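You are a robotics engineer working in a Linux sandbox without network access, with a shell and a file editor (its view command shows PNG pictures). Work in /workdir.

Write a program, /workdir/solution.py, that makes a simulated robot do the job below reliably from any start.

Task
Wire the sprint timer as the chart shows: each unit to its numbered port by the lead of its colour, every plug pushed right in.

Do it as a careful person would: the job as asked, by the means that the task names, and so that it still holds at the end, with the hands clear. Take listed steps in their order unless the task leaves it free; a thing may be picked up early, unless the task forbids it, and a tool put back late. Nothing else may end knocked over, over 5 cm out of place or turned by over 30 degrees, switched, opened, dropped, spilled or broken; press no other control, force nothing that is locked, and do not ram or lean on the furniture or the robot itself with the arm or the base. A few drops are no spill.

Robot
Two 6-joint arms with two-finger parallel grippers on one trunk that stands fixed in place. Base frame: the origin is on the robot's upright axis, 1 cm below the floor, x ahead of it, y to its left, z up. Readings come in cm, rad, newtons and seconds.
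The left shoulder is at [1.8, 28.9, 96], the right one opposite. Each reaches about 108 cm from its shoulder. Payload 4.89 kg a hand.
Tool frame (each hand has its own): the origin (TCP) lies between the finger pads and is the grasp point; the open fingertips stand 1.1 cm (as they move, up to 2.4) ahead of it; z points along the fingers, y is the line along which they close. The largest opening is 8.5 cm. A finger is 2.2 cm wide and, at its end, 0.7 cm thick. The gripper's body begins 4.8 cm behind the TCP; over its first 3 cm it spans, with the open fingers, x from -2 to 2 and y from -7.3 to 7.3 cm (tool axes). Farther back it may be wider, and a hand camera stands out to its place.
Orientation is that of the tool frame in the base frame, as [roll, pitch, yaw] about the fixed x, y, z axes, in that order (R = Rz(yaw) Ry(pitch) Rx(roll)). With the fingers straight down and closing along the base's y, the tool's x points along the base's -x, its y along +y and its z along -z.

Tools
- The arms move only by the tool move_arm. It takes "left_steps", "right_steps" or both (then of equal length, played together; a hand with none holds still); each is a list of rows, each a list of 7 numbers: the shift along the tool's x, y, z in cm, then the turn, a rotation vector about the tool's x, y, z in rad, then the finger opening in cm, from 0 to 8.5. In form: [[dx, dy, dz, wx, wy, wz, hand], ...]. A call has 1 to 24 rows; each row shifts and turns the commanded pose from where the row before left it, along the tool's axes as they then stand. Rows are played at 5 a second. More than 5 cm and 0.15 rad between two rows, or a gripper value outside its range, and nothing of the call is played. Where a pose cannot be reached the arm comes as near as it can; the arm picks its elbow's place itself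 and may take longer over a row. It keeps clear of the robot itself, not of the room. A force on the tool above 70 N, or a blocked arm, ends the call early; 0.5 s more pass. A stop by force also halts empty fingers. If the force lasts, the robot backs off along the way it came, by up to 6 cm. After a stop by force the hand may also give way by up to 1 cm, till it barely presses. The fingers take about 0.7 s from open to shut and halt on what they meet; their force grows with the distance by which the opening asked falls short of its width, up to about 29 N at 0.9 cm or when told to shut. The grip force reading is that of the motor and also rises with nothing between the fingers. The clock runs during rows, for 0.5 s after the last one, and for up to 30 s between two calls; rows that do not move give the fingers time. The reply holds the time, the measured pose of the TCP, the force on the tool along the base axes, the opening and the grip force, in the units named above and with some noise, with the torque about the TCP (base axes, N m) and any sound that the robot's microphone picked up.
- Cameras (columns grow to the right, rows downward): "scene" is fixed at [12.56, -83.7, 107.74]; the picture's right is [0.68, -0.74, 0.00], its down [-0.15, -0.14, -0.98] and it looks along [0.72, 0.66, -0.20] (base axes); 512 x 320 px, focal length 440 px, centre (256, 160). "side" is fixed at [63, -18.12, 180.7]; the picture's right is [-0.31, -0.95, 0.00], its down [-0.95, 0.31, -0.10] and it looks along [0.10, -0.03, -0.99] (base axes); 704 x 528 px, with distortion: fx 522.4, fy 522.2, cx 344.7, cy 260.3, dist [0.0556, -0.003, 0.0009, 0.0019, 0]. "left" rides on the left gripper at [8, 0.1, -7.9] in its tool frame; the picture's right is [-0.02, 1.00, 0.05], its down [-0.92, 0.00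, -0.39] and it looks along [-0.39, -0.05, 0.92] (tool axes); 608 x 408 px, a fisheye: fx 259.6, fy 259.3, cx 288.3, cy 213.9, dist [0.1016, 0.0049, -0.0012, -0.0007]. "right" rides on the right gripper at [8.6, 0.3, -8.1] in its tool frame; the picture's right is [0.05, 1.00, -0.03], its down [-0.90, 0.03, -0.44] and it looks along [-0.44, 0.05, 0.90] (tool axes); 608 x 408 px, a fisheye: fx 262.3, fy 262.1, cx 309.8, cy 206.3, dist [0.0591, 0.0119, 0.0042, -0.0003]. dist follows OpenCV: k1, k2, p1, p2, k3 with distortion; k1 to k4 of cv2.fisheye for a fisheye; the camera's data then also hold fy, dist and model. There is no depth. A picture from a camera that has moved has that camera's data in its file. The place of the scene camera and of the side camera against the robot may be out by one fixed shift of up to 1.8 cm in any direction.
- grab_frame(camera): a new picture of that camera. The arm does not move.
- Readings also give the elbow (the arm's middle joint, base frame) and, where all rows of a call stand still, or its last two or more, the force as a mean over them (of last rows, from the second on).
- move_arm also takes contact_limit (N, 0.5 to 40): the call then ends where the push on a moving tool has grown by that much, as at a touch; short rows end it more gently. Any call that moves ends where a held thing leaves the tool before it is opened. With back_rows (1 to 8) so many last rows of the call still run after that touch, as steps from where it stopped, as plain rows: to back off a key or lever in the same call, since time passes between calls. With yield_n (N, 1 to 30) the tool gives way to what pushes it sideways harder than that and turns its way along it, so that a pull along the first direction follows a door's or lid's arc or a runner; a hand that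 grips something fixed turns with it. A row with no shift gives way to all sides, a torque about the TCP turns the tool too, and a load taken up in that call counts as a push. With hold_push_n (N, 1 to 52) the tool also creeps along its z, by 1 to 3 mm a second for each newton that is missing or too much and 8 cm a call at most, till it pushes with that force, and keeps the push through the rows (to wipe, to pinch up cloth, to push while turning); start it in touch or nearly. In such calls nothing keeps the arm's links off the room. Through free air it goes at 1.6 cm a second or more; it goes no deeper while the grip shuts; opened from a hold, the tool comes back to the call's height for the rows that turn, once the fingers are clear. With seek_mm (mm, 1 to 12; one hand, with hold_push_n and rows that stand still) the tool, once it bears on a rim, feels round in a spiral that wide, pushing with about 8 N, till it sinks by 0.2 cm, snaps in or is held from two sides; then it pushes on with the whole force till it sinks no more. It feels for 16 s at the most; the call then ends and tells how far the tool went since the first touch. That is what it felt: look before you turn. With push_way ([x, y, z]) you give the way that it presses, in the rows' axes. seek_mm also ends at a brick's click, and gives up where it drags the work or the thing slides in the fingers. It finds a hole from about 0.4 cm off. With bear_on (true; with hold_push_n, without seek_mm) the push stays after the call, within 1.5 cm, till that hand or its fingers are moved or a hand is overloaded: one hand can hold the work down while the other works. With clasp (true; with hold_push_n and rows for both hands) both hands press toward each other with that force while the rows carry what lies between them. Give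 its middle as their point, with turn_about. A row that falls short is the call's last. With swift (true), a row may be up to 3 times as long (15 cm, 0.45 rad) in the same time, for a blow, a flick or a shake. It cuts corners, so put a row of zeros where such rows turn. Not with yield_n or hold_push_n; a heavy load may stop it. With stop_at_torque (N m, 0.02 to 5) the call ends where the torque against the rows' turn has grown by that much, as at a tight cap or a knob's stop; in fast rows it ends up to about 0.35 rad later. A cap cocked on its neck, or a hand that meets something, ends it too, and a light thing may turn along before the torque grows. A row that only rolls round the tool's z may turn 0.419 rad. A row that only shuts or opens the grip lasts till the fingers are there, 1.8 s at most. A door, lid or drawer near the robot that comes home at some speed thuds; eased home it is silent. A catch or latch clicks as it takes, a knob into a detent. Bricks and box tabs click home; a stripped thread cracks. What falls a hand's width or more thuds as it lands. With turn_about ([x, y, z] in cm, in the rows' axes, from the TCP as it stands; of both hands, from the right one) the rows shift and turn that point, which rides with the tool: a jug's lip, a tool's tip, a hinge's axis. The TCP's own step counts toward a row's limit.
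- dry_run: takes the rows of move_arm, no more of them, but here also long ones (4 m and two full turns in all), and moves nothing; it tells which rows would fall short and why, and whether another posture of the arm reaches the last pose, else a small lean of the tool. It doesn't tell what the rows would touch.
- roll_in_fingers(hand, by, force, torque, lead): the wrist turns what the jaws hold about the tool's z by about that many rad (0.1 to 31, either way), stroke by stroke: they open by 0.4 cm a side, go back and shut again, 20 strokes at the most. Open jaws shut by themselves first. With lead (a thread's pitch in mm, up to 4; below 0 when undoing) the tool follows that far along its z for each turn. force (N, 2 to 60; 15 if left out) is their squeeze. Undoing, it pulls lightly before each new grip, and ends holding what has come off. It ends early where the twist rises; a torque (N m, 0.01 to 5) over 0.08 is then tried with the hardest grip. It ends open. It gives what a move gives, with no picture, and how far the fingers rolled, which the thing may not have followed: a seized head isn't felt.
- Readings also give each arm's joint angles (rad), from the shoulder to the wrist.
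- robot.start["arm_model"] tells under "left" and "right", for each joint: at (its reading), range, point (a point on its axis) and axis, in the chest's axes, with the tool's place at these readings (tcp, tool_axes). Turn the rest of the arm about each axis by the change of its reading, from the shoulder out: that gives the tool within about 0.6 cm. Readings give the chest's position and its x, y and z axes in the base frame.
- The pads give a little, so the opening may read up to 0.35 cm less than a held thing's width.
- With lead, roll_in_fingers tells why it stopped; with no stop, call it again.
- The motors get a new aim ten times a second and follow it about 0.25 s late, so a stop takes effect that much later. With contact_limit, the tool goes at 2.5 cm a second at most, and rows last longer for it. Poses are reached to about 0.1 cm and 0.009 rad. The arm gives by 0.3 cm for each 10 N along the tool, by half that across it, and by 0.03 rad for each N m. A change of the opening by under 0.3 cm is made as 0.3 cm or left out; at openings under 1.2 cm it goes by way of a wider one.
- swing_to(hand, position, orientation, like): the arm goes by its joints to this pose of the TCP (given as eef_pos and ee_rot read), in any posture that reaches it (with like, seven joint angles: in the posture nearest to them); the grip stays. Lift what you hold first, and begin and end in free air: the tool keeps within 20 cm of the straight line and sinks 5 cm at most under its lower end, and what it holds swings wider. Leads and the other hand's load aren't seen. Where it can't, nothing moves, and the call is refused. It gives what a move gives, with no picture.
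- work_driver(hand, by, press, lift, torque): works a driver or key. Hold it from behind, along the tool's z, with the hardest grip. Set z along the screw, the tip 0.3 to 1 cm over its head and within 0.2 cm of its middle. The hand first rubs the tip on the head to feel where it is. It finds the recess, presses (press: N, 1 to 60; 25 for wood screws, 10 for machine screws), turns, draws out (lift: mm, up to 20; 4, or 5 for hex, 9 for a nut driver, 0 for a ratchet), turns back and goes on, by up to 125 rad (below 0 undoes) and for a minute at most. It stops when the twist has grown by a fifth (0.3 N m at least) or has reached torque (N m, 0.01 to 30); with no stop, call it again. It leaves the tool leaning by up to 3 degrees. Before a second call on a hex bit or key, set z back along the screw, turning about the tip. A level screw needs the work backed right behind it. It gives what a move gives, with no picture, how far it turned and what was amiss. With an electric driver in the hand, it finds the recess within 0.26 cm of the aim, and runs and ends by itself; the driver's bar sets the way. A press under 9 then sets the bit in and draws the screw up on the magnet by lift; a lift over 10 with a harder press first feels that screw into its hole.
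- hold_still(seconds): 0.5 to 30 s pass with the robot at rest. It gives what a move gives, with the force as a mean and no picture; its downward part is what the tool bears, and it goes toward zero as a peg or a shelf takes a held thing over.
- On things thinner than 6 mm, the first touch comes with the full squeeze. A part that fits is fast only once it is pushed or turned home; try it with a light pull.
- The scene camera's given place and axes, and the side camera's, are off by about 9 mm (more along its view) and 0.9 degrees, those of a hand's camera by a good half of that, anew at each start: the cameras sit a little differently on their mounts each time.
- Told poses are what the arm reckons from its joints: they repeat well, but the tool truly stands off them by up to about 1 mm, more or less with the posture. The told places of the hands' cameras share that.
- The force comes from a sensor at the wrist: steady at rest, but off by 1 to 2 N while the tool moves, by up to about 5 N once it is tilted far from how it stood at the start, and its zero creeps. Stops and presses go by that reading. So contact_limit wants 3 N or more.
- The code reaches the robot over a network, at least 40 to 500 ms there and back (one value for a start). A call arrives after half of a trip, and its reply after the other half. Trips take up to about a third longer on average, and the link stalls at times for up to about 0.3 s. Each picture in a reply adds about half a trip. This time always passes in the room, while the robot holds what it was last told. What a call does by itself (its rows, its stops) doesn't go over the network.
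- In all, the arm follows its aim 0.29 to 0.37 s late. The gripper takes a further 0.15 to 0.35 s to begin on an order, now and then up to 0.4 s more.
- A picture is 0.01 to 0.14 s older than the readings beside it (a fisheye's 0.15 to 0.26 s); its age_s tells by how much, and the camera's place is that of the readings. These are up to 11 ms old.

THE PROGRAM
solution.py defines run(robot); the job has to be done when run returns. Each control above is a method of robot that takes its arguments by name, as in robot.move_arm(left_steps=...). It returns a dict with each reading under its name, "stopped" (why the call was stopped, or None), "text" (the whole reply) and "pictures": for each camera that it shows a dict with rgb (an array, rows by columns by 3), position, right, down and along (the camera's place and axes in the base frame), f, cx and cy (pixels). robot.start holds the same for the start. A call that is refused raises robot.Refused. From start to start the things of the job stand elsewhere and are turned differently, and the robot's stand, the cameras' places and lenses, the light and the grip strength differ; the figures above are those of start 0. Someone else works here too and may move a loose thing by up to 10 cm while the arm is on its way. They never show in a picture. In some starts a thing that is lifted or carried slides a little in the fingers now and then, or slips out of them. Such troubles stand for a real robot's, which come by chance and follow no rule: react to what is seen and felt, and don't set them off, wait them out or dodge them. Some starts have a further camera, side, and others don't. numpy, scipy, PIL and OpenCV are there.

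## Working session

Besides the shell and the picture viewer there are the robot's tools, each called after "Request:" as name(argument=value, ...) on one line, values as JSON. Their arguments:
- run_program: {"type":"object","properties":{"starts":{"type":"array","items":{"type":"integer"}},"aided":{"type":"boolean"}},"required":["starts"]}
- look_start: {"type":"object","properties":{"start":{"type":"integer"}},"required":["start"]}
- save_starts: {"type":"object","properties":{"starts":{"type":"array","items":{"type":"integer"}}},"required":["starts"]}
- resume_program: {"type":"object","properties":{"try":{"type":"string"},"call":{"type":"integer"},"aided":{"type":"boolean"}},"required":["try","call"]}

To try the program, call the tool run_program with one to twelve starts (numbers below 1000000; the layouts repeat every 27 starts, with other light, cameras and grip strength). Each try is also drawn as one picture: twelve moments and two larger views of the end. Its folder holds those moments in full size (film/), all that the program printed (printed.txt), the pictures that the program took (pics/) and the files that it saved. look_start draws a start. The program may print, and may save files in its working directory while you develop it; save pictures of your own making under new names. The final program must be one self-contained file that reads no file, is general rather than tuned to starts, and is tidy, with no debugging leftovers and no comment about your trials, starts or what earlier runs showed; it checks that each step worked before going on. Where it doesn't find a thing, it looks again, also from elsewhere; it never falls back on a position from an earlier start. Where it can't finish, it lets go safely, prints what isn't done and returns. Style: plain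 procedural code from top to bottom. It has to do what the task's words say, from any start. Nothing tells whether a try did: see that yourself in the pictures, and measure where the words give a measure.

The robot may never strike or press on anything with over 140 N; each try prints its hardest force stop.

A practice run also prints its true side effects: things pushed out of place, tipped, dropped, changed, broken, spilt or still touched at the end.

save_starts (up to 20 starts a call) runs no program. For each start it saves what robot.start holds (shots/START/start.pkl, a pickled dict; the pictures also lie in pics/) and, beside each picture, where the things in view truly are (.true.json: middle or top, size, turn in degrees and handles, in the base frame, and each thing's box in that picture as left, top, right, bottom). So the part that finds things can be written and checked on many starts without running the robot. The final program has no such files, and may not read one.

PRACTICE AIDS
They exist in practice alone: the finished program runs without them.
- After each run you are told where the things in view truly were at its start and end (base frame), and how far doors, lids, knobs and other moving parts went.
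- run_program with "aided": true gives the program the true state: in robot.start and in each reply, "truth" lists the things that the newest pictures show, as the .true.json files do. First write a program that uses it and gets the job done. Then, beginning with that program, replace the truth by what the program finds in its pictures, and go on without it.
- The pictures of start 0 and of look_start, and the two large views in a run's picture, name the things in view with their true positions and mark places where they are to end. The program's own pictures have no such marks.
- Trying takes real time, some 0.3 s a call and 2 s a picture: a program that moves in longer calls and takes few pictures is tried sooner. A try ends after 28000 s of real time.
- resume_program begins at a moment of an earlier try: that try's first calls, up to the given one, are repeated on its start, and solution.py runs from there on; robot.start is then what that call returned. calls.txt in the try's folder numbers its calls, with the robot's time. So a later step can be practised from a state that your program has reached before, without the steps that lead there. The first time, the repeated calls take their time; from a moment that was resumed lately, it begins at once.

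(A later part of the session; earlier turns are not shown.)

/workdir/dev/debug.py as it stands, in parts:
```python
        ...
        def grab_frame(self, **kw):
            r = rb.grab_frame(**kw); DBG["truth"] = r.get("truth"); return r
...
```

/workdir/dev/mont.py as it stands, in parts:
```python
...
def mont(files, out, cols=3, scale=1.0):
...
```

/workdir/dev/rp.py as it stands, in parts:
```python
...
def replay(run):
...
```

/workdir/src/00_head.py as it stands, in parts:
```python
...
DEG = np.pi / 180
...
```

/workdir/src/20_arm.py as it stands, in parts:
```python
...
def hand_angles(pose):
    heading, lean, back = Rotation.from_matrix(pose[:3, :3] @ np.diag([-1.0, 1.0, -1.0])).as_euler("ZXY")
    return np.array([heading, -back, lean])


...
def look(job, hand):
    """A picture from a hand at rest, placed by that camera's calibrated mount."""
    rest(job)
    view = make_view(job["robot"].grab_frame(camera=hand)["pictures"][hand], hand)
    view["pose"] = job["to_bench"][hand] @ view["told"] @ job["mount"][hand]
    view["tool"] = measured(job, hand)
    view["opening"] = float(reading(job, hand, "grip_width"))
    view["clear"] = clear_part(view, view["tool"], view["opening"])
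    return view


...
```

View /tmp/a.png

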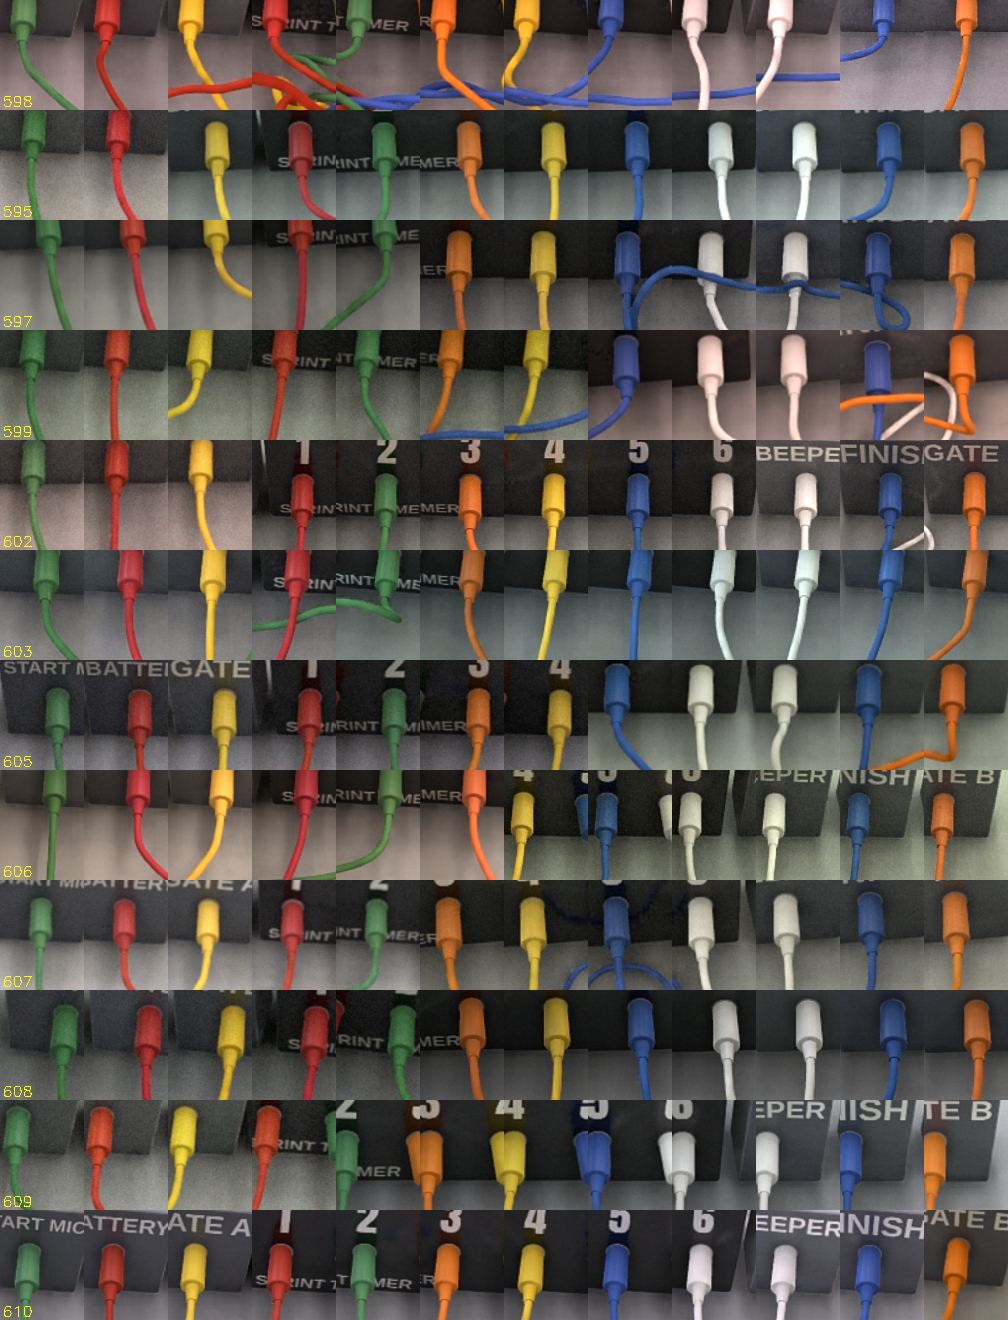

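Request:
run_program(starts=[611,613,614,615,612,596,600,616,601,594,604,617])

```text
start 611: the program ran to its end; ended at 1659 s after 630 calls; force stops 0; side effects: none; picture: runs/041_start611/film.png
truly, at the start (base frame, cm): green lead middle [47.2, -45.8, 73.6]; green plug middle [49.5, -28.5, 74.1], turned -14.0 degrees; green plug middle [53.4, -29.5, 74.1], turned -14.0 degrees; red lead middle [70.1, 13.7, 73.7]; red plug middle [63.3, -1.7, 74.1], turned 162.0 degrees; red plug middle [66.3, -3.8, 74.1], turned 162.0 degrees; yellow lead middle [61.7, 4.7, 73.7]; yellow plug middle [52.5, -10.9, 74.1], turned 155.0 degrees; yellow plug middle [56.8, -11.3, 74.1], turned 159.0 degrees; white lead middle [58.6, -43.5, 73.6]; white plug middle [65.4, -27.4, 74.1], turned -30.0 degrees; white plug middle [68.9, -29.4, 74.1], turned -30.0 degrees; blue lead middle [75.7, 1.8, 73.6]; blue plug middle [69.3, -14.4, 74.1], turned 165.0 degrees; blue plug middle [73.1, -15.4, 74.1], turned 165.0 degrees; orange lead middle [59.7, -31.0, 73.7]
truly, at the end (base frame, cm): green lead middle [69.0, 9.3, 74.9]; green plug middle [86.8, 18.6, 77.4], turned -105.0 degrees; green plug middle [78.7, -11.2, 77.4], turned -105.0 degrees; red lead middle [66.0, 5.3, 75.0]; red plug middle [79.9, -7.0, 77.4], turned -105.0 degrees; red plug middle [84.3, 9.4, 77.4], turned -105.0 degrees; yellow lead middle [64.6, -5.6, 74.9]; yellow plug middle [81.9, 0.2, 77.4], turned -105.0 degrees; yellow plug middle [76.5, -19.7, 77.3], turned -105.0 degrees; white lead middle [61.6, -37.9, 74.5]; white plug middle [72.4, -35.5, 77.3], turned -105.0 degrees; white plug middle [74.3, -28.3, 77.3], turned -105.0 degrees; blue lead middle [68.1, -26.8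, 75.0]; blue plug middle [75.4, -24.0, 77.4], turned -105.0 degrees; blue plug middle [69.8, -44.7, 77.4], turned -105.0 degrees; orange lead middle [60.5, -31.2, 74.7]
All plugs are home.

start 613: the program ran to its end; ended at 1537 s after 524 calls; force stops 0; side effects: none; picture: runs/041_start613/film.png
truly, at the start (base frame, cm): green lead middle [59.8, -24.6, 74.4]; green plug middle [61.6, -7.2, 74.8], turned -13.0 degrees; green plug middle [65.6, -8.1, 74.8], turned -13.0 degrees; red lead middle [73.7, 15.8, 74.4]; red plug middle [70.9, -1.4, 74.8], turned 178.0 degrees; red plug middle [74.9, -1.6, 74.8], turned 178.0 degrees; yellow lead middle [66.3, 21.6, 74.4]; yellow plug middle [61.0, 5.0, 74.8], turned 169.0 degrees; yellow plug middle [64.9, 4.2, 74.8], turned 169.0 degrees; white lead middle [77.8, -37.6, 74.4]; white plug middle [77.8, -20.2, 74.8], turned -6.0 degrees; white plug middle [81.7, -20.6, 74.8], turned -6.0 degrees; blue lead middle [81.7, 22.9, 74.4]; blue plug middle [80.1, 5.6, 74.8], turned -179.0 degrees; blue plug middle [84.1, 5.6, 74.8], turned -179.0 degrees; orange lead middle [74.2, -27.2, 74.4]
truly, at the end (base frame, cm): green lead middle [76.5, 19.1, 75.7]; green plug middle [89.2, 31.7, 78.1], turned -92.0 degrees; green plug middle [88.0, 0.9, 78.1], turned -92.0 degrees; red lead middle [73.3, 14.3, 75.3]; red plug middle [88.3, 5.3, 78.1], turned -92.0 degrees; red plug middle [88.9, 22.2, 78.1], turned -92.0 degrees; yellow lead middle [71.8, 3.6, 75.6]; yellow plug middle [87.8, -8.0, 78.1], turned -92.0 degrees; yellow plug middle [88.6, 12.7, 78.1], turned -92.0 degrees; white lead middle [77.7, -29.1, 75.4]; white plug middle [87.1, -24.2, 78.1], turned -92.0 degrees; white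 plug middle [87.4, -16.7, 78.1], turned -92.0 degrees; blue lead middle [71.0, -21.4, 75.7]; blue plug middle [86.9, -33.7, 78.1], turned -92.0 degrees; blue plug middle [87.7, -12.3, 78.1], turned -92.0 degrees; orange lead middle [73.2, -20.6, 75.7]
All plugs are home.

start 614: the program ran to its end; ended at 2023 s after 645 calls; force stops 0; side effects: none; picture: runs/041_start614/film.png
truly, at the start (base frame, cm): green lead middle [45.4, -42.4, 74.0]; green plug middle [51.9, -26.2, 74.5], turned -29.0 degrees; green plug middle [55.4, -28.1, 74.5], turned -29.0 degrees; red lead middle [66.4, -2.1, 74.1]; red plug middle [62.6, -19.1, 74.5], turned 174.0 degrees; red plug middle [66.7, -19.5, 74.5], turned 174.0 degrees; yellow lead middle [59.4, 6.1, 74.1]; yellow plug middle [55.9, -10.9, 74.5], turned 175.0 degrees; yellow plug middle [59.9, -11.3, 74.5], turned 175.0 degrees; white lead middle [68.8, -55.6, 74.1]; white plug middle [67.2, -39.8, 74.5], turned 21.0 degrees; white plug middle [71.0, -38.3, 74.5], turned 21.0 degrees; blue lead middle [71.7, -11.8, 74.1]; blue plug middle [68.8, -28.9, 74.5], turned 177.0 degrees; blue plug middle [72.8, -29.2, 74.5], turned 177.0 degrees; orange lead middle [57.4, -52.0, 74.1]
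truly, at the end (base frame, cm): green lead middle [69.0, -4.8, 75.3]; green plug middle [87.3, 6.0, 77.8], turned -104.0 degrees; green plug middle [79.6, -23.9, 77.8], turned -105.0 degrees; red lead middle [67.2, -12.0, 75.4]; red plug middle [80.5, -19.6, 77.8], turned -104.0 degrees; red plug middle [84.9, -3.2, 77.8], turned -104.0 degrees; yellow lead middle [64.9, -17.2, 75.5]; yellow plug middle [77.3, -32.4, 77.8], turned -105.0 degrees; yellow plug middle [82.5, -12.4, 77.8], turned -105.0 degrees; white lead middle [67.1, -42.1, 76.0]; white plug middle [75.1, -40.9, 77.8], turned 76.0 degrees; white plug middle [73.2, -48.2, 77.8], turned -104.0 degrees; blue lead middle [58.2, -42.4, 75.2]; blue plug middle [70.9, -57.4, 77.8], turned -105.0 degrees; blue plug middle [76.1, -36.6, 77.8], turned -104.0 degrees; orange lead middle [61.6, -44.3, 75.4]
All plugs are home.

start 615: the program ran to its end; ended at 1633 s after 560 calls; force stops 0; side effects: none; picture: runs/041_start615/film.png
truly, at the start (base frame, cm): green lead middle [62.4, -29.1, 74.8]; green plug middle [58.7, -12.1, 75.2], turned 6.0 degrees; green plug middle [62.8, -11.7, 75.2], turned 6.0 degrees; red lead middle [64.6, 27.4, 74.8]; red plug middle [64.9, 10.0, 75.2], turned -172.0 degrees; red plug middle [68.9, 10.5, 75.2], turned -172.0 degrees; yellow lead middle [59.6, 18.8, 74.8]; yellow plug middle [56.7, 2.4, 75.2], turned 163.0 degrees; yellow plug middle [60.6, 1.2, 75.2], turned 163.0 degrees; white lead middle [77.7, -18.5, 74.8]; white plug middle [76.9, -1.1, 75.2], turned -4.0 degrees; white plug middle [80.9, -1.3, 75.2], turned -4.0 degrees; blue lead middle [76.0, 33.8, 74.8]; blue plug middle [72.6, 16.8, 75.2], turned 173.0 degrees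; blue plug middle [76.5, 16.4, 75.2], turned 173.0 degrees; orange lead middle [68.7, -19.1, 74.8]
truly, at the end (base frame, cm): green lead middle [68.6, 27.3, 76.1]; green plug middle [79.6, 40.9, 78.5], turned -85.0 degrees; green plug middle [82.5, 10.1, 78.5], turned -85.0 degrees; red lead middle [66.6, 23.9, 75.8]; red plug middle [82.2, 14.5, 78.5], turned -84.0 degrees; red plug middle [80.4, 31.4, 78.5], turned -84.0 degrees; yellow lead middle [67.1, 13.4, 75.9]; yellow plug middle [83.4, 1.4, 78.5], turned -85.0 degrees; yellow plug middle [81.3, 22.0, 78.5], turned -85.0 degrees; white lead middle [69.6, -16.7, 76.0]; white plug middle [85.0, -14.9, 78.5], turned -84.0 degrees; white plug middle [84.2, -7.4, 78.5], turned -84.0 degrees; blue lead middle [68.8, -15.9, 76.1]; blue plug middle [85.9, -24.3, 78.5], turned -84.0 degrees; blue plug middle [83.9, -3.0, 78.5], turned -84.0 degrees; orange lead middle [71.4, -16.7, 76.1]
All plugs are home.

start 612: the program ran to its end; ended at 1914 s after 651 calls; force stops 0; side effects: none; picture: runs/041_start612/film.png
truly, at the start (base frame, cm): green lead middle [45.9, -46.6, 74.1]; green plug middle [48.3, -29.3, 74.5], turned -15.0 degrees; green plug middle [52.2, -30.4, 74.5], turned -15.0 degrees; red lead middle [72.0, 9.9, 74.1]; red plug middle [62.8, -4.9, 74.5], turned 155.0 degrees; red plug middle [66.4, -6.6, 74.5], turned 155.0 degrees; yellow lead middle [49.5, 0.4, 70.7]; yellow plug middle [53.1, -15.8, 74.5], turned 24.0 degrees; yellow plug middle [56.6, -13.8, 74.5], turned 25.0 degrees; white lead middle [62.9, -57.0, 74.1]; white plug middle [65.2, -39.7, 74.5], turned -20.0 degrees; white plug middle [69.1, -40.7, 74.5], turned -14.0 degrees; blue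 lead middle [77.5, -6.0, 74.0]; blue plug middle [69.5, -20.2, 74.5], turned 140.0 degrees; blue plug middle [72.5, -22.8, 74.5], turned 140.0 degrees; orange lead middle [59.4, -41.3, 74.1]
truly, at the end (base frame, cm): green lead middle [67.3, 0.9, 75.5]; green plug middle [84.9, 11.5, 77.8], turned -103.0 degrees; green plug middle [77.7, -18.5, 77.8], turned -103.0 degrees; red lead middle [65.5, -2.1, 75.2]; red plug middle [82.7, 2.3, 77.8], turned -103.0 degrees; red plug middle [78.7, -14.2, 77.8], turned -104.0 degrees; yellow lead middle [63.5, -12.7, 75.3]; yellow plug middle [75.7, -27.1, 77.8], turned -103.0 degrees; yellow plug middle [80.5, -6.9, 77.8], turned 75.0 degrees; white lead middle [65.6, -47.6, 75.4]; white plug middle [71.9, -42.9, 77.8], turned -104.0 degrees; white plug middle [73.6, -35.6, 77.8], turned -103.0 degrees; blue lead middle [66.9, -30.6, 75.8]; blue plug middle [69.6, -52.1, 77.8], turned -103.0 degrees; blue plug middle [74.7, -31.4, 77.8], turned -103.0 degrees; orange lead middle [60.1, -39.2, 75.3]
All plugs are home.

start 596: the program ran to its end; ended at 1523 s after 531 calls; force stops 0; side effects: none; picture: runs/041_start596/film.png
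truly, at the start (base frame, cm): green lead middle [53.0, -31.4, 74.9]; green plug middle [51.0, -14.0, 75.3], turned 0.0 degrees; green plug middle [55.0, -14.0, 75.3], turned 0.0 degrees; red lead middle [60.5, 19.6, 75.1]; red plug middle [60.9, 2.5, 75.3], turned -172.0 degrees; red plug middle [64.9, 3.1, 75.3], turned -173.0 degrees; yellow lead middle [57.9, 33.0, 75.1]; yellow plug middle [54.0, 16.0, 75.3], turned 175.0 degrees; yellow plug middle [57.6, 15.7, 75.3], turned 175.0 degrees; white lead middle [70.5, -22.9, 74.9]; white plug middle [69.7, -5.5, 75.3], turned -4.0 degrees; white plug middle [73.7, -5.8, 75.3], turned -4.0 degrees; blue lead middle [63.6, 26.9, 75.0]; blue plug middle [70.5, 11.6, 75.3], turned -150.0 degrees; blue plug middle [74.4, 12.5, 75.3], turned -148.0 degrees; orange lead middle [61.0, -25.4, 74.9]
truly, at the end (base frame, cm): green lead middle [63.6, 17.4, 76.0]; green plug middle [78.4, 33.7, 78.6], turned -90.0 degrees; green plug middle [78.0, 2.8, 78.6], turned -90.0 degrees; red lead middle [65.0, 8.8, 76.0]; red plug middle [78.0, 7.2, 78.6], turned -90.0 degrees; red plug middle [78.3, 24.2, 78.6], turned -90.0 degrees; yellow lead middle [68.7, 2.7, 77.2]; yellow plug middle [77.9, -6.0, 78.6], turned -93.0 degrees; yellow plug middle [78.2, 14.7, 78.6], turned -91.0 degrees; white lead middle [64.4, -24.8, 76.8]; white plug middle [77.8, -22.3, 78.6], turned -91.0 degrees; white plug middle [77.8, -14.8, 78.6], turned -91.0 degrees; blue lead middle [69.7, -10.9, 77.7]; blue plug middle [77.6, -31.8, 78.6], turned -91.0 degrees; blue plug middle [77.8, -10.4, 78.6], turned -91.0 degrees; orange lead middle [62.8, -22.2, 75.7]
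All plugs are home.

start 600: the program ran to its end; ended at 1785 s after 662 calls; force stops 0; side effects: none; picture: runs/041_start600/film.png
truly, at the start (base frame, cm): green lead middle [60.2, -6.6, 74.5]; green plug middle [57.0, 10.9, 74.9], turned 5.0 degrees; green plug middle [60.3, 10.3, 74.9], turned 1.0 degrees; red lead middle [57.0, 52.6, 74.5]; red plug middle [58.6, 35.2, 74.9], turned -168.0 degrees; red plug middle [62.6, 36.1, 74.9], turned -168.0 degrees; yellow lead middle [48.1, 48.5, 74.5]; yellow plug middle [49.5, 31.2, 74.9], turned -169.0 degrees; yellow plug middle [53.4, 32.0, 74.9], turned -169.0 degrees; white lead middle [79.2, 8.0, 74.5]; white plug middle [72.8, 23.2, 74.9], turned 32.0 degrees; white plug middle [76.2, 25.4, 74.9], turned 32.0 degrees; blue lead middle [65.1, 52.4, 74.5]; blue plug middle [67.8, 35.2, 74.9], turned -165.0 degrees; blue plug middle [71.7, 36.2, 74.9], turned -165.0 degrees; orange lead middle [64.2, 0.4, 74.5]
truly, at the end (base frame, cm): green lead middle [65.3, 41.0, 76.1]; green plug middle [69.5, 65.3, 78.2], turned -75.0 degrees; green plug middle [77.3, 35.3, 78.2], turned -75.0 degrees; red lead middle [59.4, 43.9, 75.6]; red plug middle [71.8, 56.0, 78.2], turned -75.0 degrees; red plug middle [76.2, 39.6, 78.2], turned -76.0 degrees; yellow lead middle [60.9, 33.2, 75.7]; yellow plug middle [79.4, 26.8, 78.2], turned -75.0 degrees; yellow plug middle [74.3, 46.9, 78.2], turned -76.0 degrees; white lead middle [78.9, 4.6, 75.5]; white plug middle [81.6, 18.3, 78.2], turned -75.0 degrees; white plug middle [83.4, 11.0, 78.2], turned -75.0 degrees; blue lead middle [71.7, 15.5, 75.9]; blue plug middle [80.5, 22.6, 78.2], turned -75.0 degrees; blue plug middle [85.9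, 1.8, 78.2], turned 104.0 degrees; orange lead middle [73.8, 13.4, 75.6]
All plugs are home.

start 616: the program ran to its end; ended at 1482 s after 562 calls; force stops 0; side effects: none; picture: runs/041_start616/film.png
truly, at the start (base frame, cm): green lead middle [57.0, -32.4, 73.8]; green plug middle [56.1, -15.8, 74.0], turned -17.0 degrees; green plug middle [59.6, -14.6, 74.0], turned 0.0 degrees; red lead middle [70.3, 18.3, 73.6]; red plug middle [67.5, 1.1, 74.0], turned 178.0 degrees; red plug middle [71.5, 0.9, 74.0], turned 178.0 degrees; yellow lead middle [64.8, 27.4, 73.6]; yellow plug middle [59.5, 10.9, 74.0], turned 169.0 degrees; yellow plug middle [63.4, 10.1, 74.0], turned 169.0 degrees; white lead middle [74.7, -32.9, 73.6]; white plug middle [76.3, -15.5, 74.0], turned -12.0 degrees; white plug middle [80.3, -16.4, 74.0], turned -12.0 degrees; blue lead middle [83.1, 24.6, 73.6]; blue plug middle [78.4, 7.8, 74.0], turned 171.0 degrees; blue plug middle [82.3, 7.2, 74.0], turned 171.0 degrees; orange lead middle [61.9, -31.3, 73.6]
truly, at the end (base frame, cm): green lead middle [76.0, 7.8, 75.0]; green plug middle [90.1, 27.8, 77.3], turned -99.0 degrees; green plug middle [84.7, -2.6, 77.3], turned -100.0 degrees; red lead middle [72.3, 13.8, 74.7]; red plug middle [88.4, 18.5, 77.3], turned -100.0 degrees; red plug middle [85.4, 1.8, 77.4], turned -100.0 degrees; yellow lead middle [70.4, 5.1, 74.9]; yellow plug middle [83.3, -11.2, 77.3], turned -100.0 degrees; yellow plug middle [86.8, 9.1, 77.3], turned -100.0 degrees; white lead middle [69.5, -29.4, 74.7]; white plug middle [81.8, -19.9, 77.3], turned -100.0 degrees; white plug middle [80.5, -27.3, 77.3], turned -100.0 degrees; blue lead middle [71.9, -17.8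, 75.5]; blue plug middle [82.5, -15.6, 77.3], turned -100.0 degrees; blue plug middle [78.9, -36.7, 77.3], turned -100.0 degrees; orange lead middle [65.8, -24.3, 74.6]
All plugs are home.

start 601: the program ran to its end; ended at 2139 s after 772 calls; force stops 0; side effects: none; picture: runs/041_start601/film.png
truly, at the start (base frame, cm): green lead middle [47.2, -42.5, 74.2]; green plug middle [50.2, -25.3, 74.6], turned -16.0 degrees; green plug middle [54.1, -26.5, 74.6], turned -16.0 degrees; red lead middle [66.9, 17.8, 74.3]; red plug middle [62.3, 1.2, 74.6], turned 171.0 degrees; red plug middle [65.8, 0.2, 74.6], turned 171.0 degrees; yellow lead middle [63.9, 6.2, 74.2]; yellow plug middle [52.6, -7.0, 74.6], turned 147.0 degrees; yellow plug middle [56.0, -9.5, 74.6], turned 147.0 degrees; white lead middle [67.8, -44.8, 74.2]; white plug middle [67.1, -28.5, 74.6], turned 15.0 degrees; white plug middle [71.0, -27.5, 74.6], turned 15.0 degrees; blue lead middle [74.7, 18.8, 74.2]; blue plug middle [71.7, 2.0, 74.6], turned 160.0 degrees; blue plug middle [74.0, 1.4, 74.6], turned 175.0 degrees; orange lead middle [62.8, -29.5, 74.2]
truly, at the end (base frame, cm): green lead middle [70.6, 2.6, 75.8]; green plug middle [84.2, 23.7, 77.9], turned -100.0 degrees; green plug middle [78.9, -6.7, 77.9], turned -100.0 degrees; red lead middle [73.2, 12.9, 75.9]; red plug middle [79.6, -2.4, 77.9], turned -100.0 degrees; red plug middle [82.6, 14.4, 77.9], turned -100.0 degrees; yellow lead middle [69.2, 2.2, 76.6]; yellow plug middle [80.9, 5.0, 77.9], turned -100.0 degrees; yellow plug middle [77.4, -15.4, 77.9], turned -100.0 degrees; white lead middle [64.5, -35.0, 75.6]; white plug middle [74.6, -31.4, 77.9], turned -100.0 degrees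; white plug middle [75.9, -24.1, 77.9], turned -100.0 degrees; blue lead middle [65.5, -22.7, 76.6]; blue plug middle [72.9, -40.8, 77.9], turned -100.0 degrees; blue plug middle [76.5, -19.7, 77.9], turned -100.0 degrees; orange lead middle [66.5, -25.4, 76.2]
All plugs are home.

start 594: the program ran to its end; ended at 2977 s after 997 calls; force stops 0; side effects: none; picture: runs/041_start594/film.png
truly, at the start (base frame, cm): green lead middle [62.4, -45.0, 73.6]; green plug middle [62.4, -27.6, 74.0], turned -7.0 degrees; green plug middle [66.5, -28.1, 74.0], turned -7.0 degrees; red lead middle [81.6, 5.3, 73.8]; red plug middle [75.0, -11.2, 74.0], turned 161.0 degrees; red plug middle [78.3, -11.3, 74.0], turned 162.0 degrees; yellow lead middle [72.7, 6.7, 73.6]; yellow plug middle [65.1, -9.0, 74.0], turned 161.0 degrees; yellow plug middle [68.9, -10.3, 74.0], turned 161.0 degrees; white lead middle [78.4, -50.9, 73.6]; white plug middle [78.4, -34.5, 74.0], turned 10.0 degrees; white plug middle [82.3, -33.8, 74.0], turned 11.0 degrees; blue lead middle [84.2, 6.4, 73.7]; blue plug middle [85.5, -10.8, 74.0], turned -174.0 degrees; blue plug middle [89.3, -10.4, 74.0], turned -176.0 degrees; orange lead middle [73.2, -40.4, 73.6]
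truly, at the end (base frame, cm): green lead middle [79.4, -2.3, 75.2]; green plug middle [97.5, 9.1, 77.3], turned -103.0 degrees; green plug middle [90.6, -21.0, 77.3], turned -103.0 degrees; red lead middle [82.1, -14.6, 75.9]; red plug middle [91.5, -16.7, 77.3], turned -103.0 degrees; red plug middle [95.3, -0.2, 77.3], turned -102.0 degrees; yellow lead middle [77.0, -21.8, 74.8]; yellow plug middle [88.6, -29.6, 77.3], turned -103.0 degrees; yellow plug middle [93.1, -9.4, 77.3], turned -103.0 degrees; white lead middle [72.5, -43.7, 75.6]; white plug middle [86.6, -38.2, 77.4], turned 77.0 degrees; white plug middle [84.9, -45.5, 77.3], turned -103.0 degrees; blue lead middle [78.1, -34.7, 75.2]; blue plug middle [87.6, -33.9, 77.3], turned -103.0 degrees; blue plug middle [82.9, -54.8, 77.3], turned 77.0 degrees; orange lead middle [78.0, -41.0, 75.1]
All plugs are home.

start 604: the program ran to its end; ended at 2022 s after 783 calls; force stops 0; side effects: st red lead a on the floor; st red lead b on the floor; picture: runs/041_start604/film.png
truly, at the start (base frame, cm): green lead middle [59.0, -1.7, 73.4]; green plug middle [51.2, 13.9, 73.8], turned 20.0 degrees; green plug middle [55.1, 15.2, 73.8], turned 20.0 degrees; red lead middle [54.5, 45.2, 73.4]; red plug middle [56.1, 27.8, 73.8], turned -168.0 degrees; red plug middle [60.0, 28.7, 73.8], turned -168.0 degrees; yellow lead middle [45.2, 55.5, 73.4]; yellow plug middle [46.1, 38.0, 73.8], turned -170.0 degrees; yellow plug middle [50.1, 38.7, 73.8], turned -170.0 degrees; white lead middle [74.9, -1.5, 73.4]; white plug middle [68.1, 13.9, 73.8], turned 29.0 degrees; white plug middle [71.7, 15.9, 73.8], turned 29.0 degrees; blue lead middle [64.0, 45.2, 73.4]; blue plug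 middle [64.5, 27.8, 73.8], turned -172.0 degrees; blue plug middle [68.4, 28.3, 73.8], turned -172.0 degrees; orange lead middle [68.8, -5.8, 73.4]
truly, at the end (base frame, cm): green lead middle [55.0, 44.0, 74.8]; green plug middle [65.6, 62.4, 77.1], turned -76.0 degrees; green plug middle [73.1, 32.4, 77.1], turned -76.0 degrees; red lead middle [40.2, 45.6, -0.6]; red plug middle [19.7, 49.1, -0.2], turned 101.0 degrees; red plug middle [44.5, 24.9, -0.2], turned -147.0 degrees; yellow lead middle [58.0, 30.4, 74.6]; yellow plug middle [70.1, 43.9, 77.1], turned -76.0 degrees; yellow plug middle [75.2, 23.9, 77.1], turned -76.0 degrees; white lead middle [66.8, 6.3, 75.0]; white plug middle [79.3, 8.1, 77.1], turned -75.0 degrees; white plug middle [77.4, 15.3, 77.1], turned -76.0 degrees; blue lead middle [67.0, 7.0, 75.4]; blue plug middle [81.6, -1.1, 77.1], turned -76.0 degrees; blue plug middle [76.3, 19.6, 77.1], turned -76.0 degrees; orange lead middle [67.4, 5.8, 74.7]
Not done: the red lead at its unit; the red lead at its port

start 617: the program ran to its end; ended at 1918 s after 642 calls; force stops 0; side effects: none; picture: runs/041_start617/film.png
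truly, at the start (base frame, cm): green lead middle [59.5, -29.1, 73.6]; green plug middle [55.6, -12.1, 74.0], turned 6.0 degrees; green plug middle [59.6, -11.7, 74.0], turned 6.0 degrees; red lead middle [52.7, 35.8, 73.6]; red plug middle [60.0, 19.8, 74.0], turned -153.0 degrees; red plug middle [63.2, 22.1, 74.0], turned -148.0 degrees; yellow lead middle [54.9, 19.3, 73.6]; yellow plug middle [54.1, 1.9, 74.0], turned -176.0 degrees; yellow plug middle [58.2, 2.3, 74.0], turned -176.0 degrees; white lead middle [80.1, -26.4, 73.6]; white plug middle [73.2, -10.4, 74.0], turned 17.0 degrees; white plug middle [77.1, -9.3, 74.0], turned 17.0 degrees; blue lead middle [68.6, 32.6, 73.6]; blue plug middle [70.3, 16.1, 74.0], turned 178.0 degrees; blue plug middle [74.2, 15.9, 74.0], turned 178.0 degrees; orange lead middle [66.7, -12.7, 73.5]
truly, at the end (base frame, cm): green lead middle [60.1, 27.3, 74.8]; green plug middle [72.1, 44.2, 77.3], turned -80.0 degrees; green plug middle [77.3, 13.8, 77.3], turned -80.0 degrees; red lead middle [58.7, 23.9, 74.6]; red plug middle [76.6, 18.1, 77.3], turned -80.0 degrees; red plug middle [73.6, 34.9, 77.3], turned -80.0 degrees; yellow lead middle [61.0, 12.7, 74.8]; yellow plug middle [78.7, 5.1, 77.3], turned -80.0 degrees; yellow plug middle [75.3, 25.5, 77.3], turned -80.0 degrees; white lead middle [76.2, -17.4, 74.8]; white plug middle [81.6, -10.9, 77.3], turned -80.0 degrees; white plug middle [80.3, -3.5, 77.3], turned -80.0 degrees; blue lead middle [67.0, -13.9, 74.8]; blue plug middle [79.6, 0.8, 77.3], turned -80.0 degrees; blue plug middle [83.2, -20.3, 77.3], turned -80.0 degrees; orange lead middle [67.1, -12.1, 74.5]
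All plugs are home.
```

Request:
save_starts(starts=[604,594,598])

```text
shots/604: start.pkl, pics/000_scene.true.json, pics/000_right.true.json, pics/000_left.true.json, pics/000_side.true.json
shots/594: start.pkl, pics/000_scene.true.json, pics/000_right.true.json, pics/000_left.true.json, pics/000_side.true.json
shots/598: start.pkl, pics/000_scene.true.json, pics/000_right.true.json, pics/000_left.true.json, pics/000_side.true.json
```

```bash
cd /workdir/dev && python rp.py 041_start604 3 0.55 0 420
```

```text
31 ['069', '093', '130', '153', '175', '212', '246', '270', '303', '324', '358', '380', '391', '412', '434', '454', '489', '510', '542', '563', '589', '622', '641', '659', '677', '696', '727', '745', '763', '782', '800']
```

View /tmp/a.png

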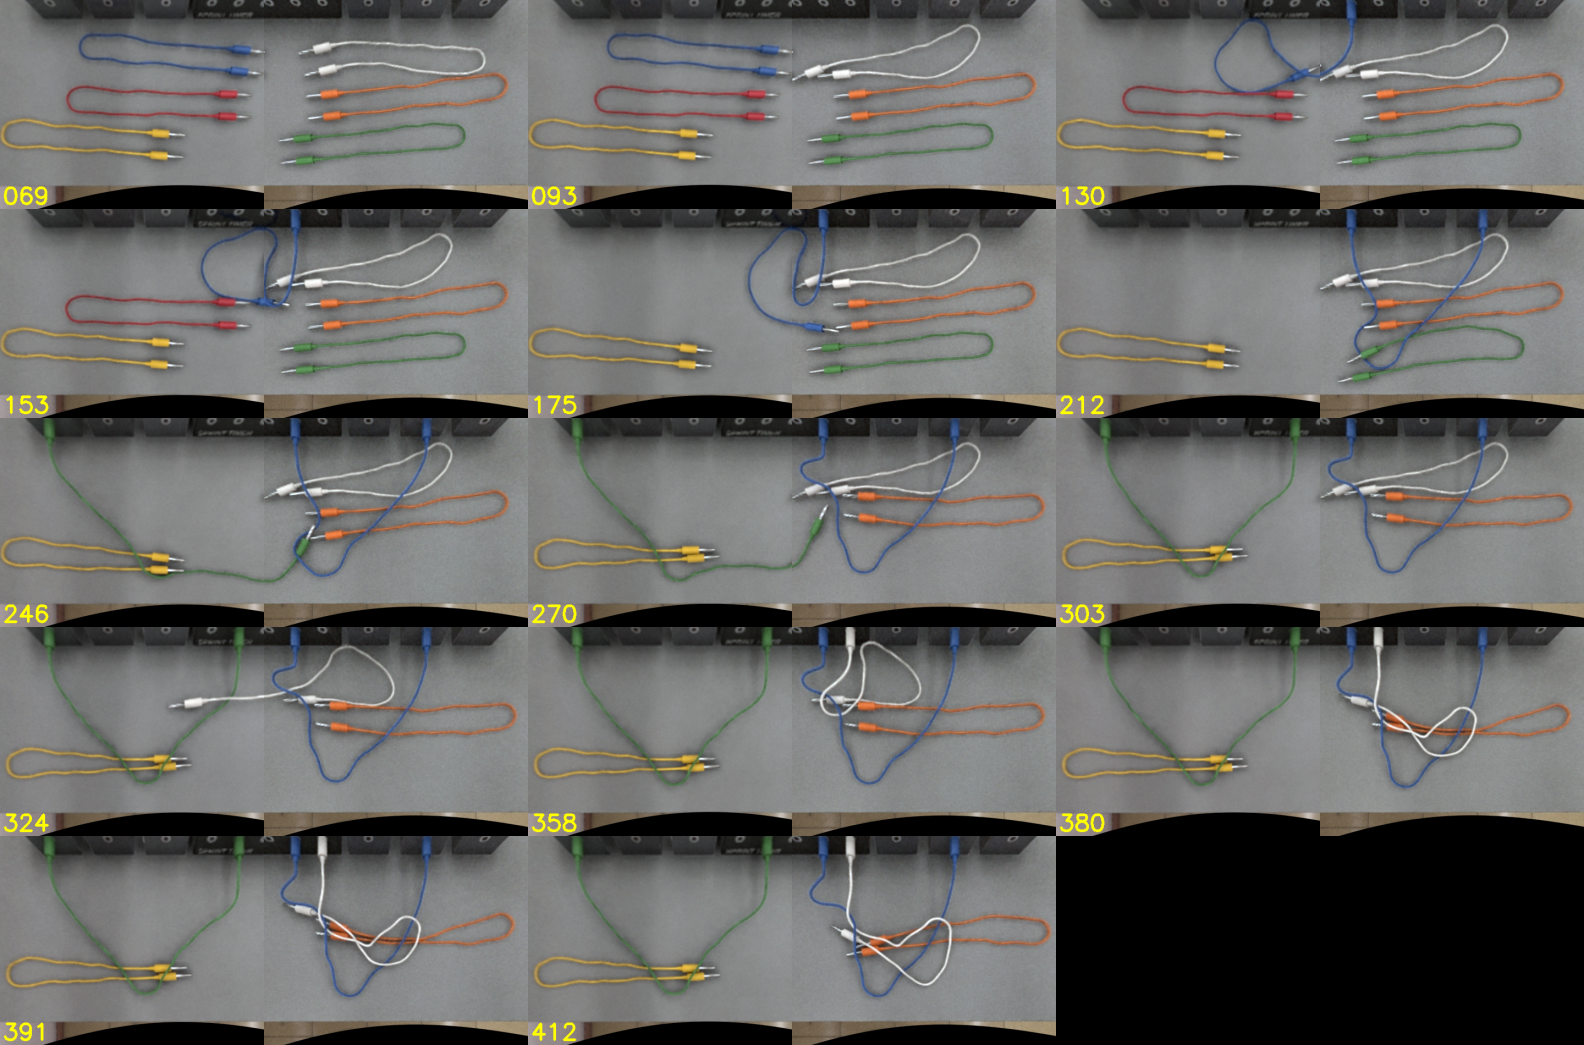

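```bash
cd /workdir/dev && cat > t56.py <<'E'
from rp import *
job,view,table,pairs,poses=replay('041_start604')
ns=[n for n in poses if 156<int(n.split('_')[0])<190]
for n in ns: p=poses[n]; print(n,p[:3,3].round(1).tolist(),(hand_angles(p)/DEG).round().tolist())
mont([cv2.imread(f'../runs/041_start604/pics/{n}.png') for n in ns[:3]],'/tmp/a.png',3,1.0)
L=[l.split() for l in open('/workdir/runs/041_start604/calls.txt')]; it=iter(poses); out=[];last=0
for l in L:
    t=float(l[1])
    if l[3]=='grab_frame':
        n=next(it)
        if 152<int(n.split('_')[0])<190: print(' '.join(out),'-> call',l[0],t,n)
        out=[]
    else: out.append(f'{l[3][0]}{t-last:.1f}')
    last=t
print(sorted(os.listdir('../runs/041_start604/film')))
E
python t56.py
```

```text
160_left [-14.5, -6.2, 15.5] [-96.0, -0.0, -0.0]
175_left [-14.0, 18.9, 25.0] [-0.0, -0.0, -0.0]
177_right [-14.0, -19.0, 25.2] [0.0, -0.0, 0.0]
182_left [-19.4, -10.0, 15.5] [-99.0, -0.0, -0.0]
m3.3 m4.7 m2.4 m1.3 m6.9 m1.9 m1.4 m2.0 m4.6 m11.9 m2.9 h1.1 -> call 122 285.8 153_left
h1.1 -> call 124 287.1 155_right
m4.2 m11.9 h1.1 -> call 128 304.4 160_left
m5.8 m4.7 m2.4 m1.6 m2.6 m6.0 m1.4 m2.0 m4.6 m10.6 m2.8 h1.1 -> call 141 350.1 175_left
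h1.1 -> call 143 351.4 177_right
m4.1 m13.3 h1.2 -> call 147 370.1 182_left
['00_0s.png', '01_50s.png', '02_97s.png', '03_157s.png', '04_270s.png', '05_451s.png', '06_728s.png', '07_947s.png', '08_1172s.png', '09_1374s.png', '10_1701s.png', '11_2022s.png']
```

View /tmp/a.png

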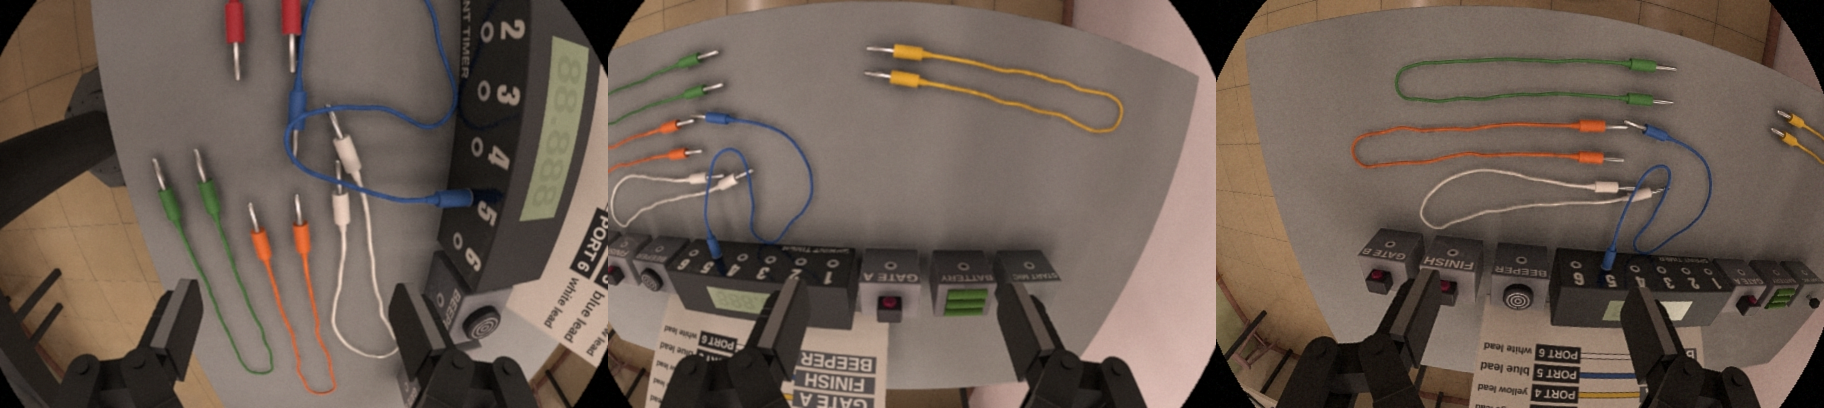

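```bash
cd /workdir && cat > solution.py <<'E'
def run(robot):
    print([l for l in robot.start["text"].split("\n") if l.startswith(("left_eef","left_ft","left_grip","heard","stopped"))])
    robot.grab_frame(camera="left")
    robot.grab_frame(camera="scene")
E
```

```text
(no output)
```

Request:
resume_program(try="041_start604", call=133)

```text
start 604: the program ran to its end; ended at 322 s after 2 calls; force stops 0; side effects: st red lead a on the floor; st red lead b on the floor; st blue lead a is still touched; picture: runs/043_start604/film.png
truly, at the start (base frame, cm): green lead middle [59.0, -1.7, 73.4]; green plug middle [51.2, 13.9, 73.8], turned 20.0 degrees; green plug middle [55.1, 15.2, 73.8], turned 20.0 degrees; red lead middle [54.5, 45.2, 73.4]; red plug middle [56.1, 27.8, 73.8], turned -168.0 degrees; red plug middle [60.0, 28.7, 73.8], turned -168.0 degrees; yellow lead middle [45.2, 55.5, 73.4]; yellow plug middle [46.1, 38.0, 73.8], turned -170.0 degrees; yellow plug middle [50.1, 38.7, 73.8], turned -170.0 degrees; white lead middle [74.9, -1.5, 73.4]; white plug middle [68.1, 13.9, 73.8], turned 29.0 degrees; white plug middle [71.7, 15.9, 73.8], turned 29.0 degrees; blue lead middle [64.0, 45.2, 73.4]; blue plug middle [64.5, 27.8, 73.8], turned -172.0 degrees; blue plug middle [68.4, 28.3, 73.8], turned -172.0 degrees; orange lead middle [68.8, -5.8, 73.4]
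truly, at the end (base frame, cm): green lead middle [59.0, -1.7, 73.4]; green plug middle [51.2, 13.9, 73.8], turned 20.0 degrees; green plug middle [55.1, 15.2, 73.8], turned 20.0 degrees; red lead middle [40.2, 45.6, -0.6]; red plug middle [19.7, 49.1, -0.2], turned 101.0 degrees; red plug middle [44.5, 24.9, -0.2], turned -147.0 degrees; yellow lead middle [45.0, 55.4, 73.4]; yellow plug middle [46.2, 38.0, 73.8], turned -170.0 degrees; yellow plug middle [49.0, 38.5, 73.8], turned -173.0 degrees; white lead middle [73.6, 3.4, 73.4]; white plug middle [66.9, 16.2, 73.8], turned 19.0 degrees; white plug middle [65.9, 21.0, 73.8], turned 36.0 degrees; blue lead middle [67.2, 27.1, 74.3]; blue plug middle [61.2, 25.8, 74.6], turned -171.0 degrees; blue plug middle [76.3, 19.6, 77.1], turned -76.0 degrees; orange lead middle [68.7, -5.8, 73.4]
['left_eef_pos: [60.6, 29.74, 76.44]', 'left_ft_force: [-0.2, -0.2, -0.7]', 'left_grip_width: 0.67', 'left_grip_force: 28.0', 'heard: thud, thud']
```

Request:
resume_program(try="041_start604", call=131)

```text
start 604: the program ran to its end; ended at 318 s after 2 calls; force stops 0; side effects: none; picture: runs/044_start604/film.png
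truly, at the start (base frame, cm): green lead middle [59.0, -1.7, 73.4]; green plug middle [51.2, 13.9, 73.8], turned 20.0 degrees; green plug middle [55.1, 15.2, 73.8], turned 20.0 degrees; red lead middle [54.5, 45.2, 73.4]; red plug middle [56.1, 27.8, 73.8], turned -168.0 degrees; red plug middle [60.0, 28.7, 73.8], turned -168.0 degrees; yellow lead middle [45.2, 55.5, 73.4]; yellow plug middle [46.1, 38.0, 73.8], turned -170.0 degrees; yellow plug middle [50.1, 38.7, 73.8], turned -170.0 degrees; white lead middle [74.9, -1.5, 73.4]; white plug middle [68.1, 13.9, 73.8], turned 29.0 degrees; white plug middle [71.7, 15.9, 73.8], turned 29.0 degrees; blue lead middle [64.0, 45.2, 73.4]; blue plug middle [64.5, 27.8, 73.8], turned -172.0 degrees; blue plug middle [68.4, 28.3, 73.8], turned -172.0 degrees; orange lead middle [68.8, -5.8, 73.4]
truly, at the end (base frame, cm): green lead middle [59.0, -1.7, 73.4]; green plug middle [51.2, 13.9, 73.8], turned 20.0 degrees; green plug middle [55.1, 15.2, 73.8], turned 20.0 degrees; red lead middle [54.4, 45.4, 73.4]; red plug middle [56.1, 27.8, 73.8], turned -168.0 degrees; red plug middle [60.1, 29.1, 73.8], turned -168.0 degrees; yellow lead middle [45.2, 55.5, 73.4]; yellow plug middle [46.1, 38.0, 73.8], turned -170.0 degrees; yellow plug middle [50.1, 38.7, 73.8], turned -170.0 degrees; white lead middle [73.6, 3.4, 73.4]; white plug middle [66.9, 16.2, 73.8], turned 19.0 degrees; white plug middle [65.9, 21.0, 73.8], turned 35.0 degrees; blue lead middle [67.1, 26.3, 74.2]; blue plug middle [61.8, 22.0, 73.8], turned -172.0 degrees; blue plug middle [76.3, 19.6, 77.1], turned -76.0 degrees; orange lead middle [68.7, -5.8, 73.4]
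['left_eef_pos: [61.2, 25.79, 75.73]', 'left_ft_force: [0.2, 0.4, 0.1]', 'left_grip_width: 2.29', 'left_grip_force: 0.0']
```

```bash
cd /workdir && cat src/*.py > solution.py; ls runs/044_start604/pics | tr '\n' ' '; python - <<'E'
import cv2,glob,numpy as np
ims=[cv2.resize(cv2.imread(sorted(glob.glob(f'/workdir/runs/{r}_start604/pics/*left.png'))[-1])[150:380,190:420],None,fx=2.4,fy=2.4,interpolation=cv2.INTER_CUBIC) for r in ('044','043')]
cv2.imwrite('/tmp/a.png',np.hstack(ims))
E
```

```text
165_left.json 165_left.png 166_scene.json 166_scene.png 
```

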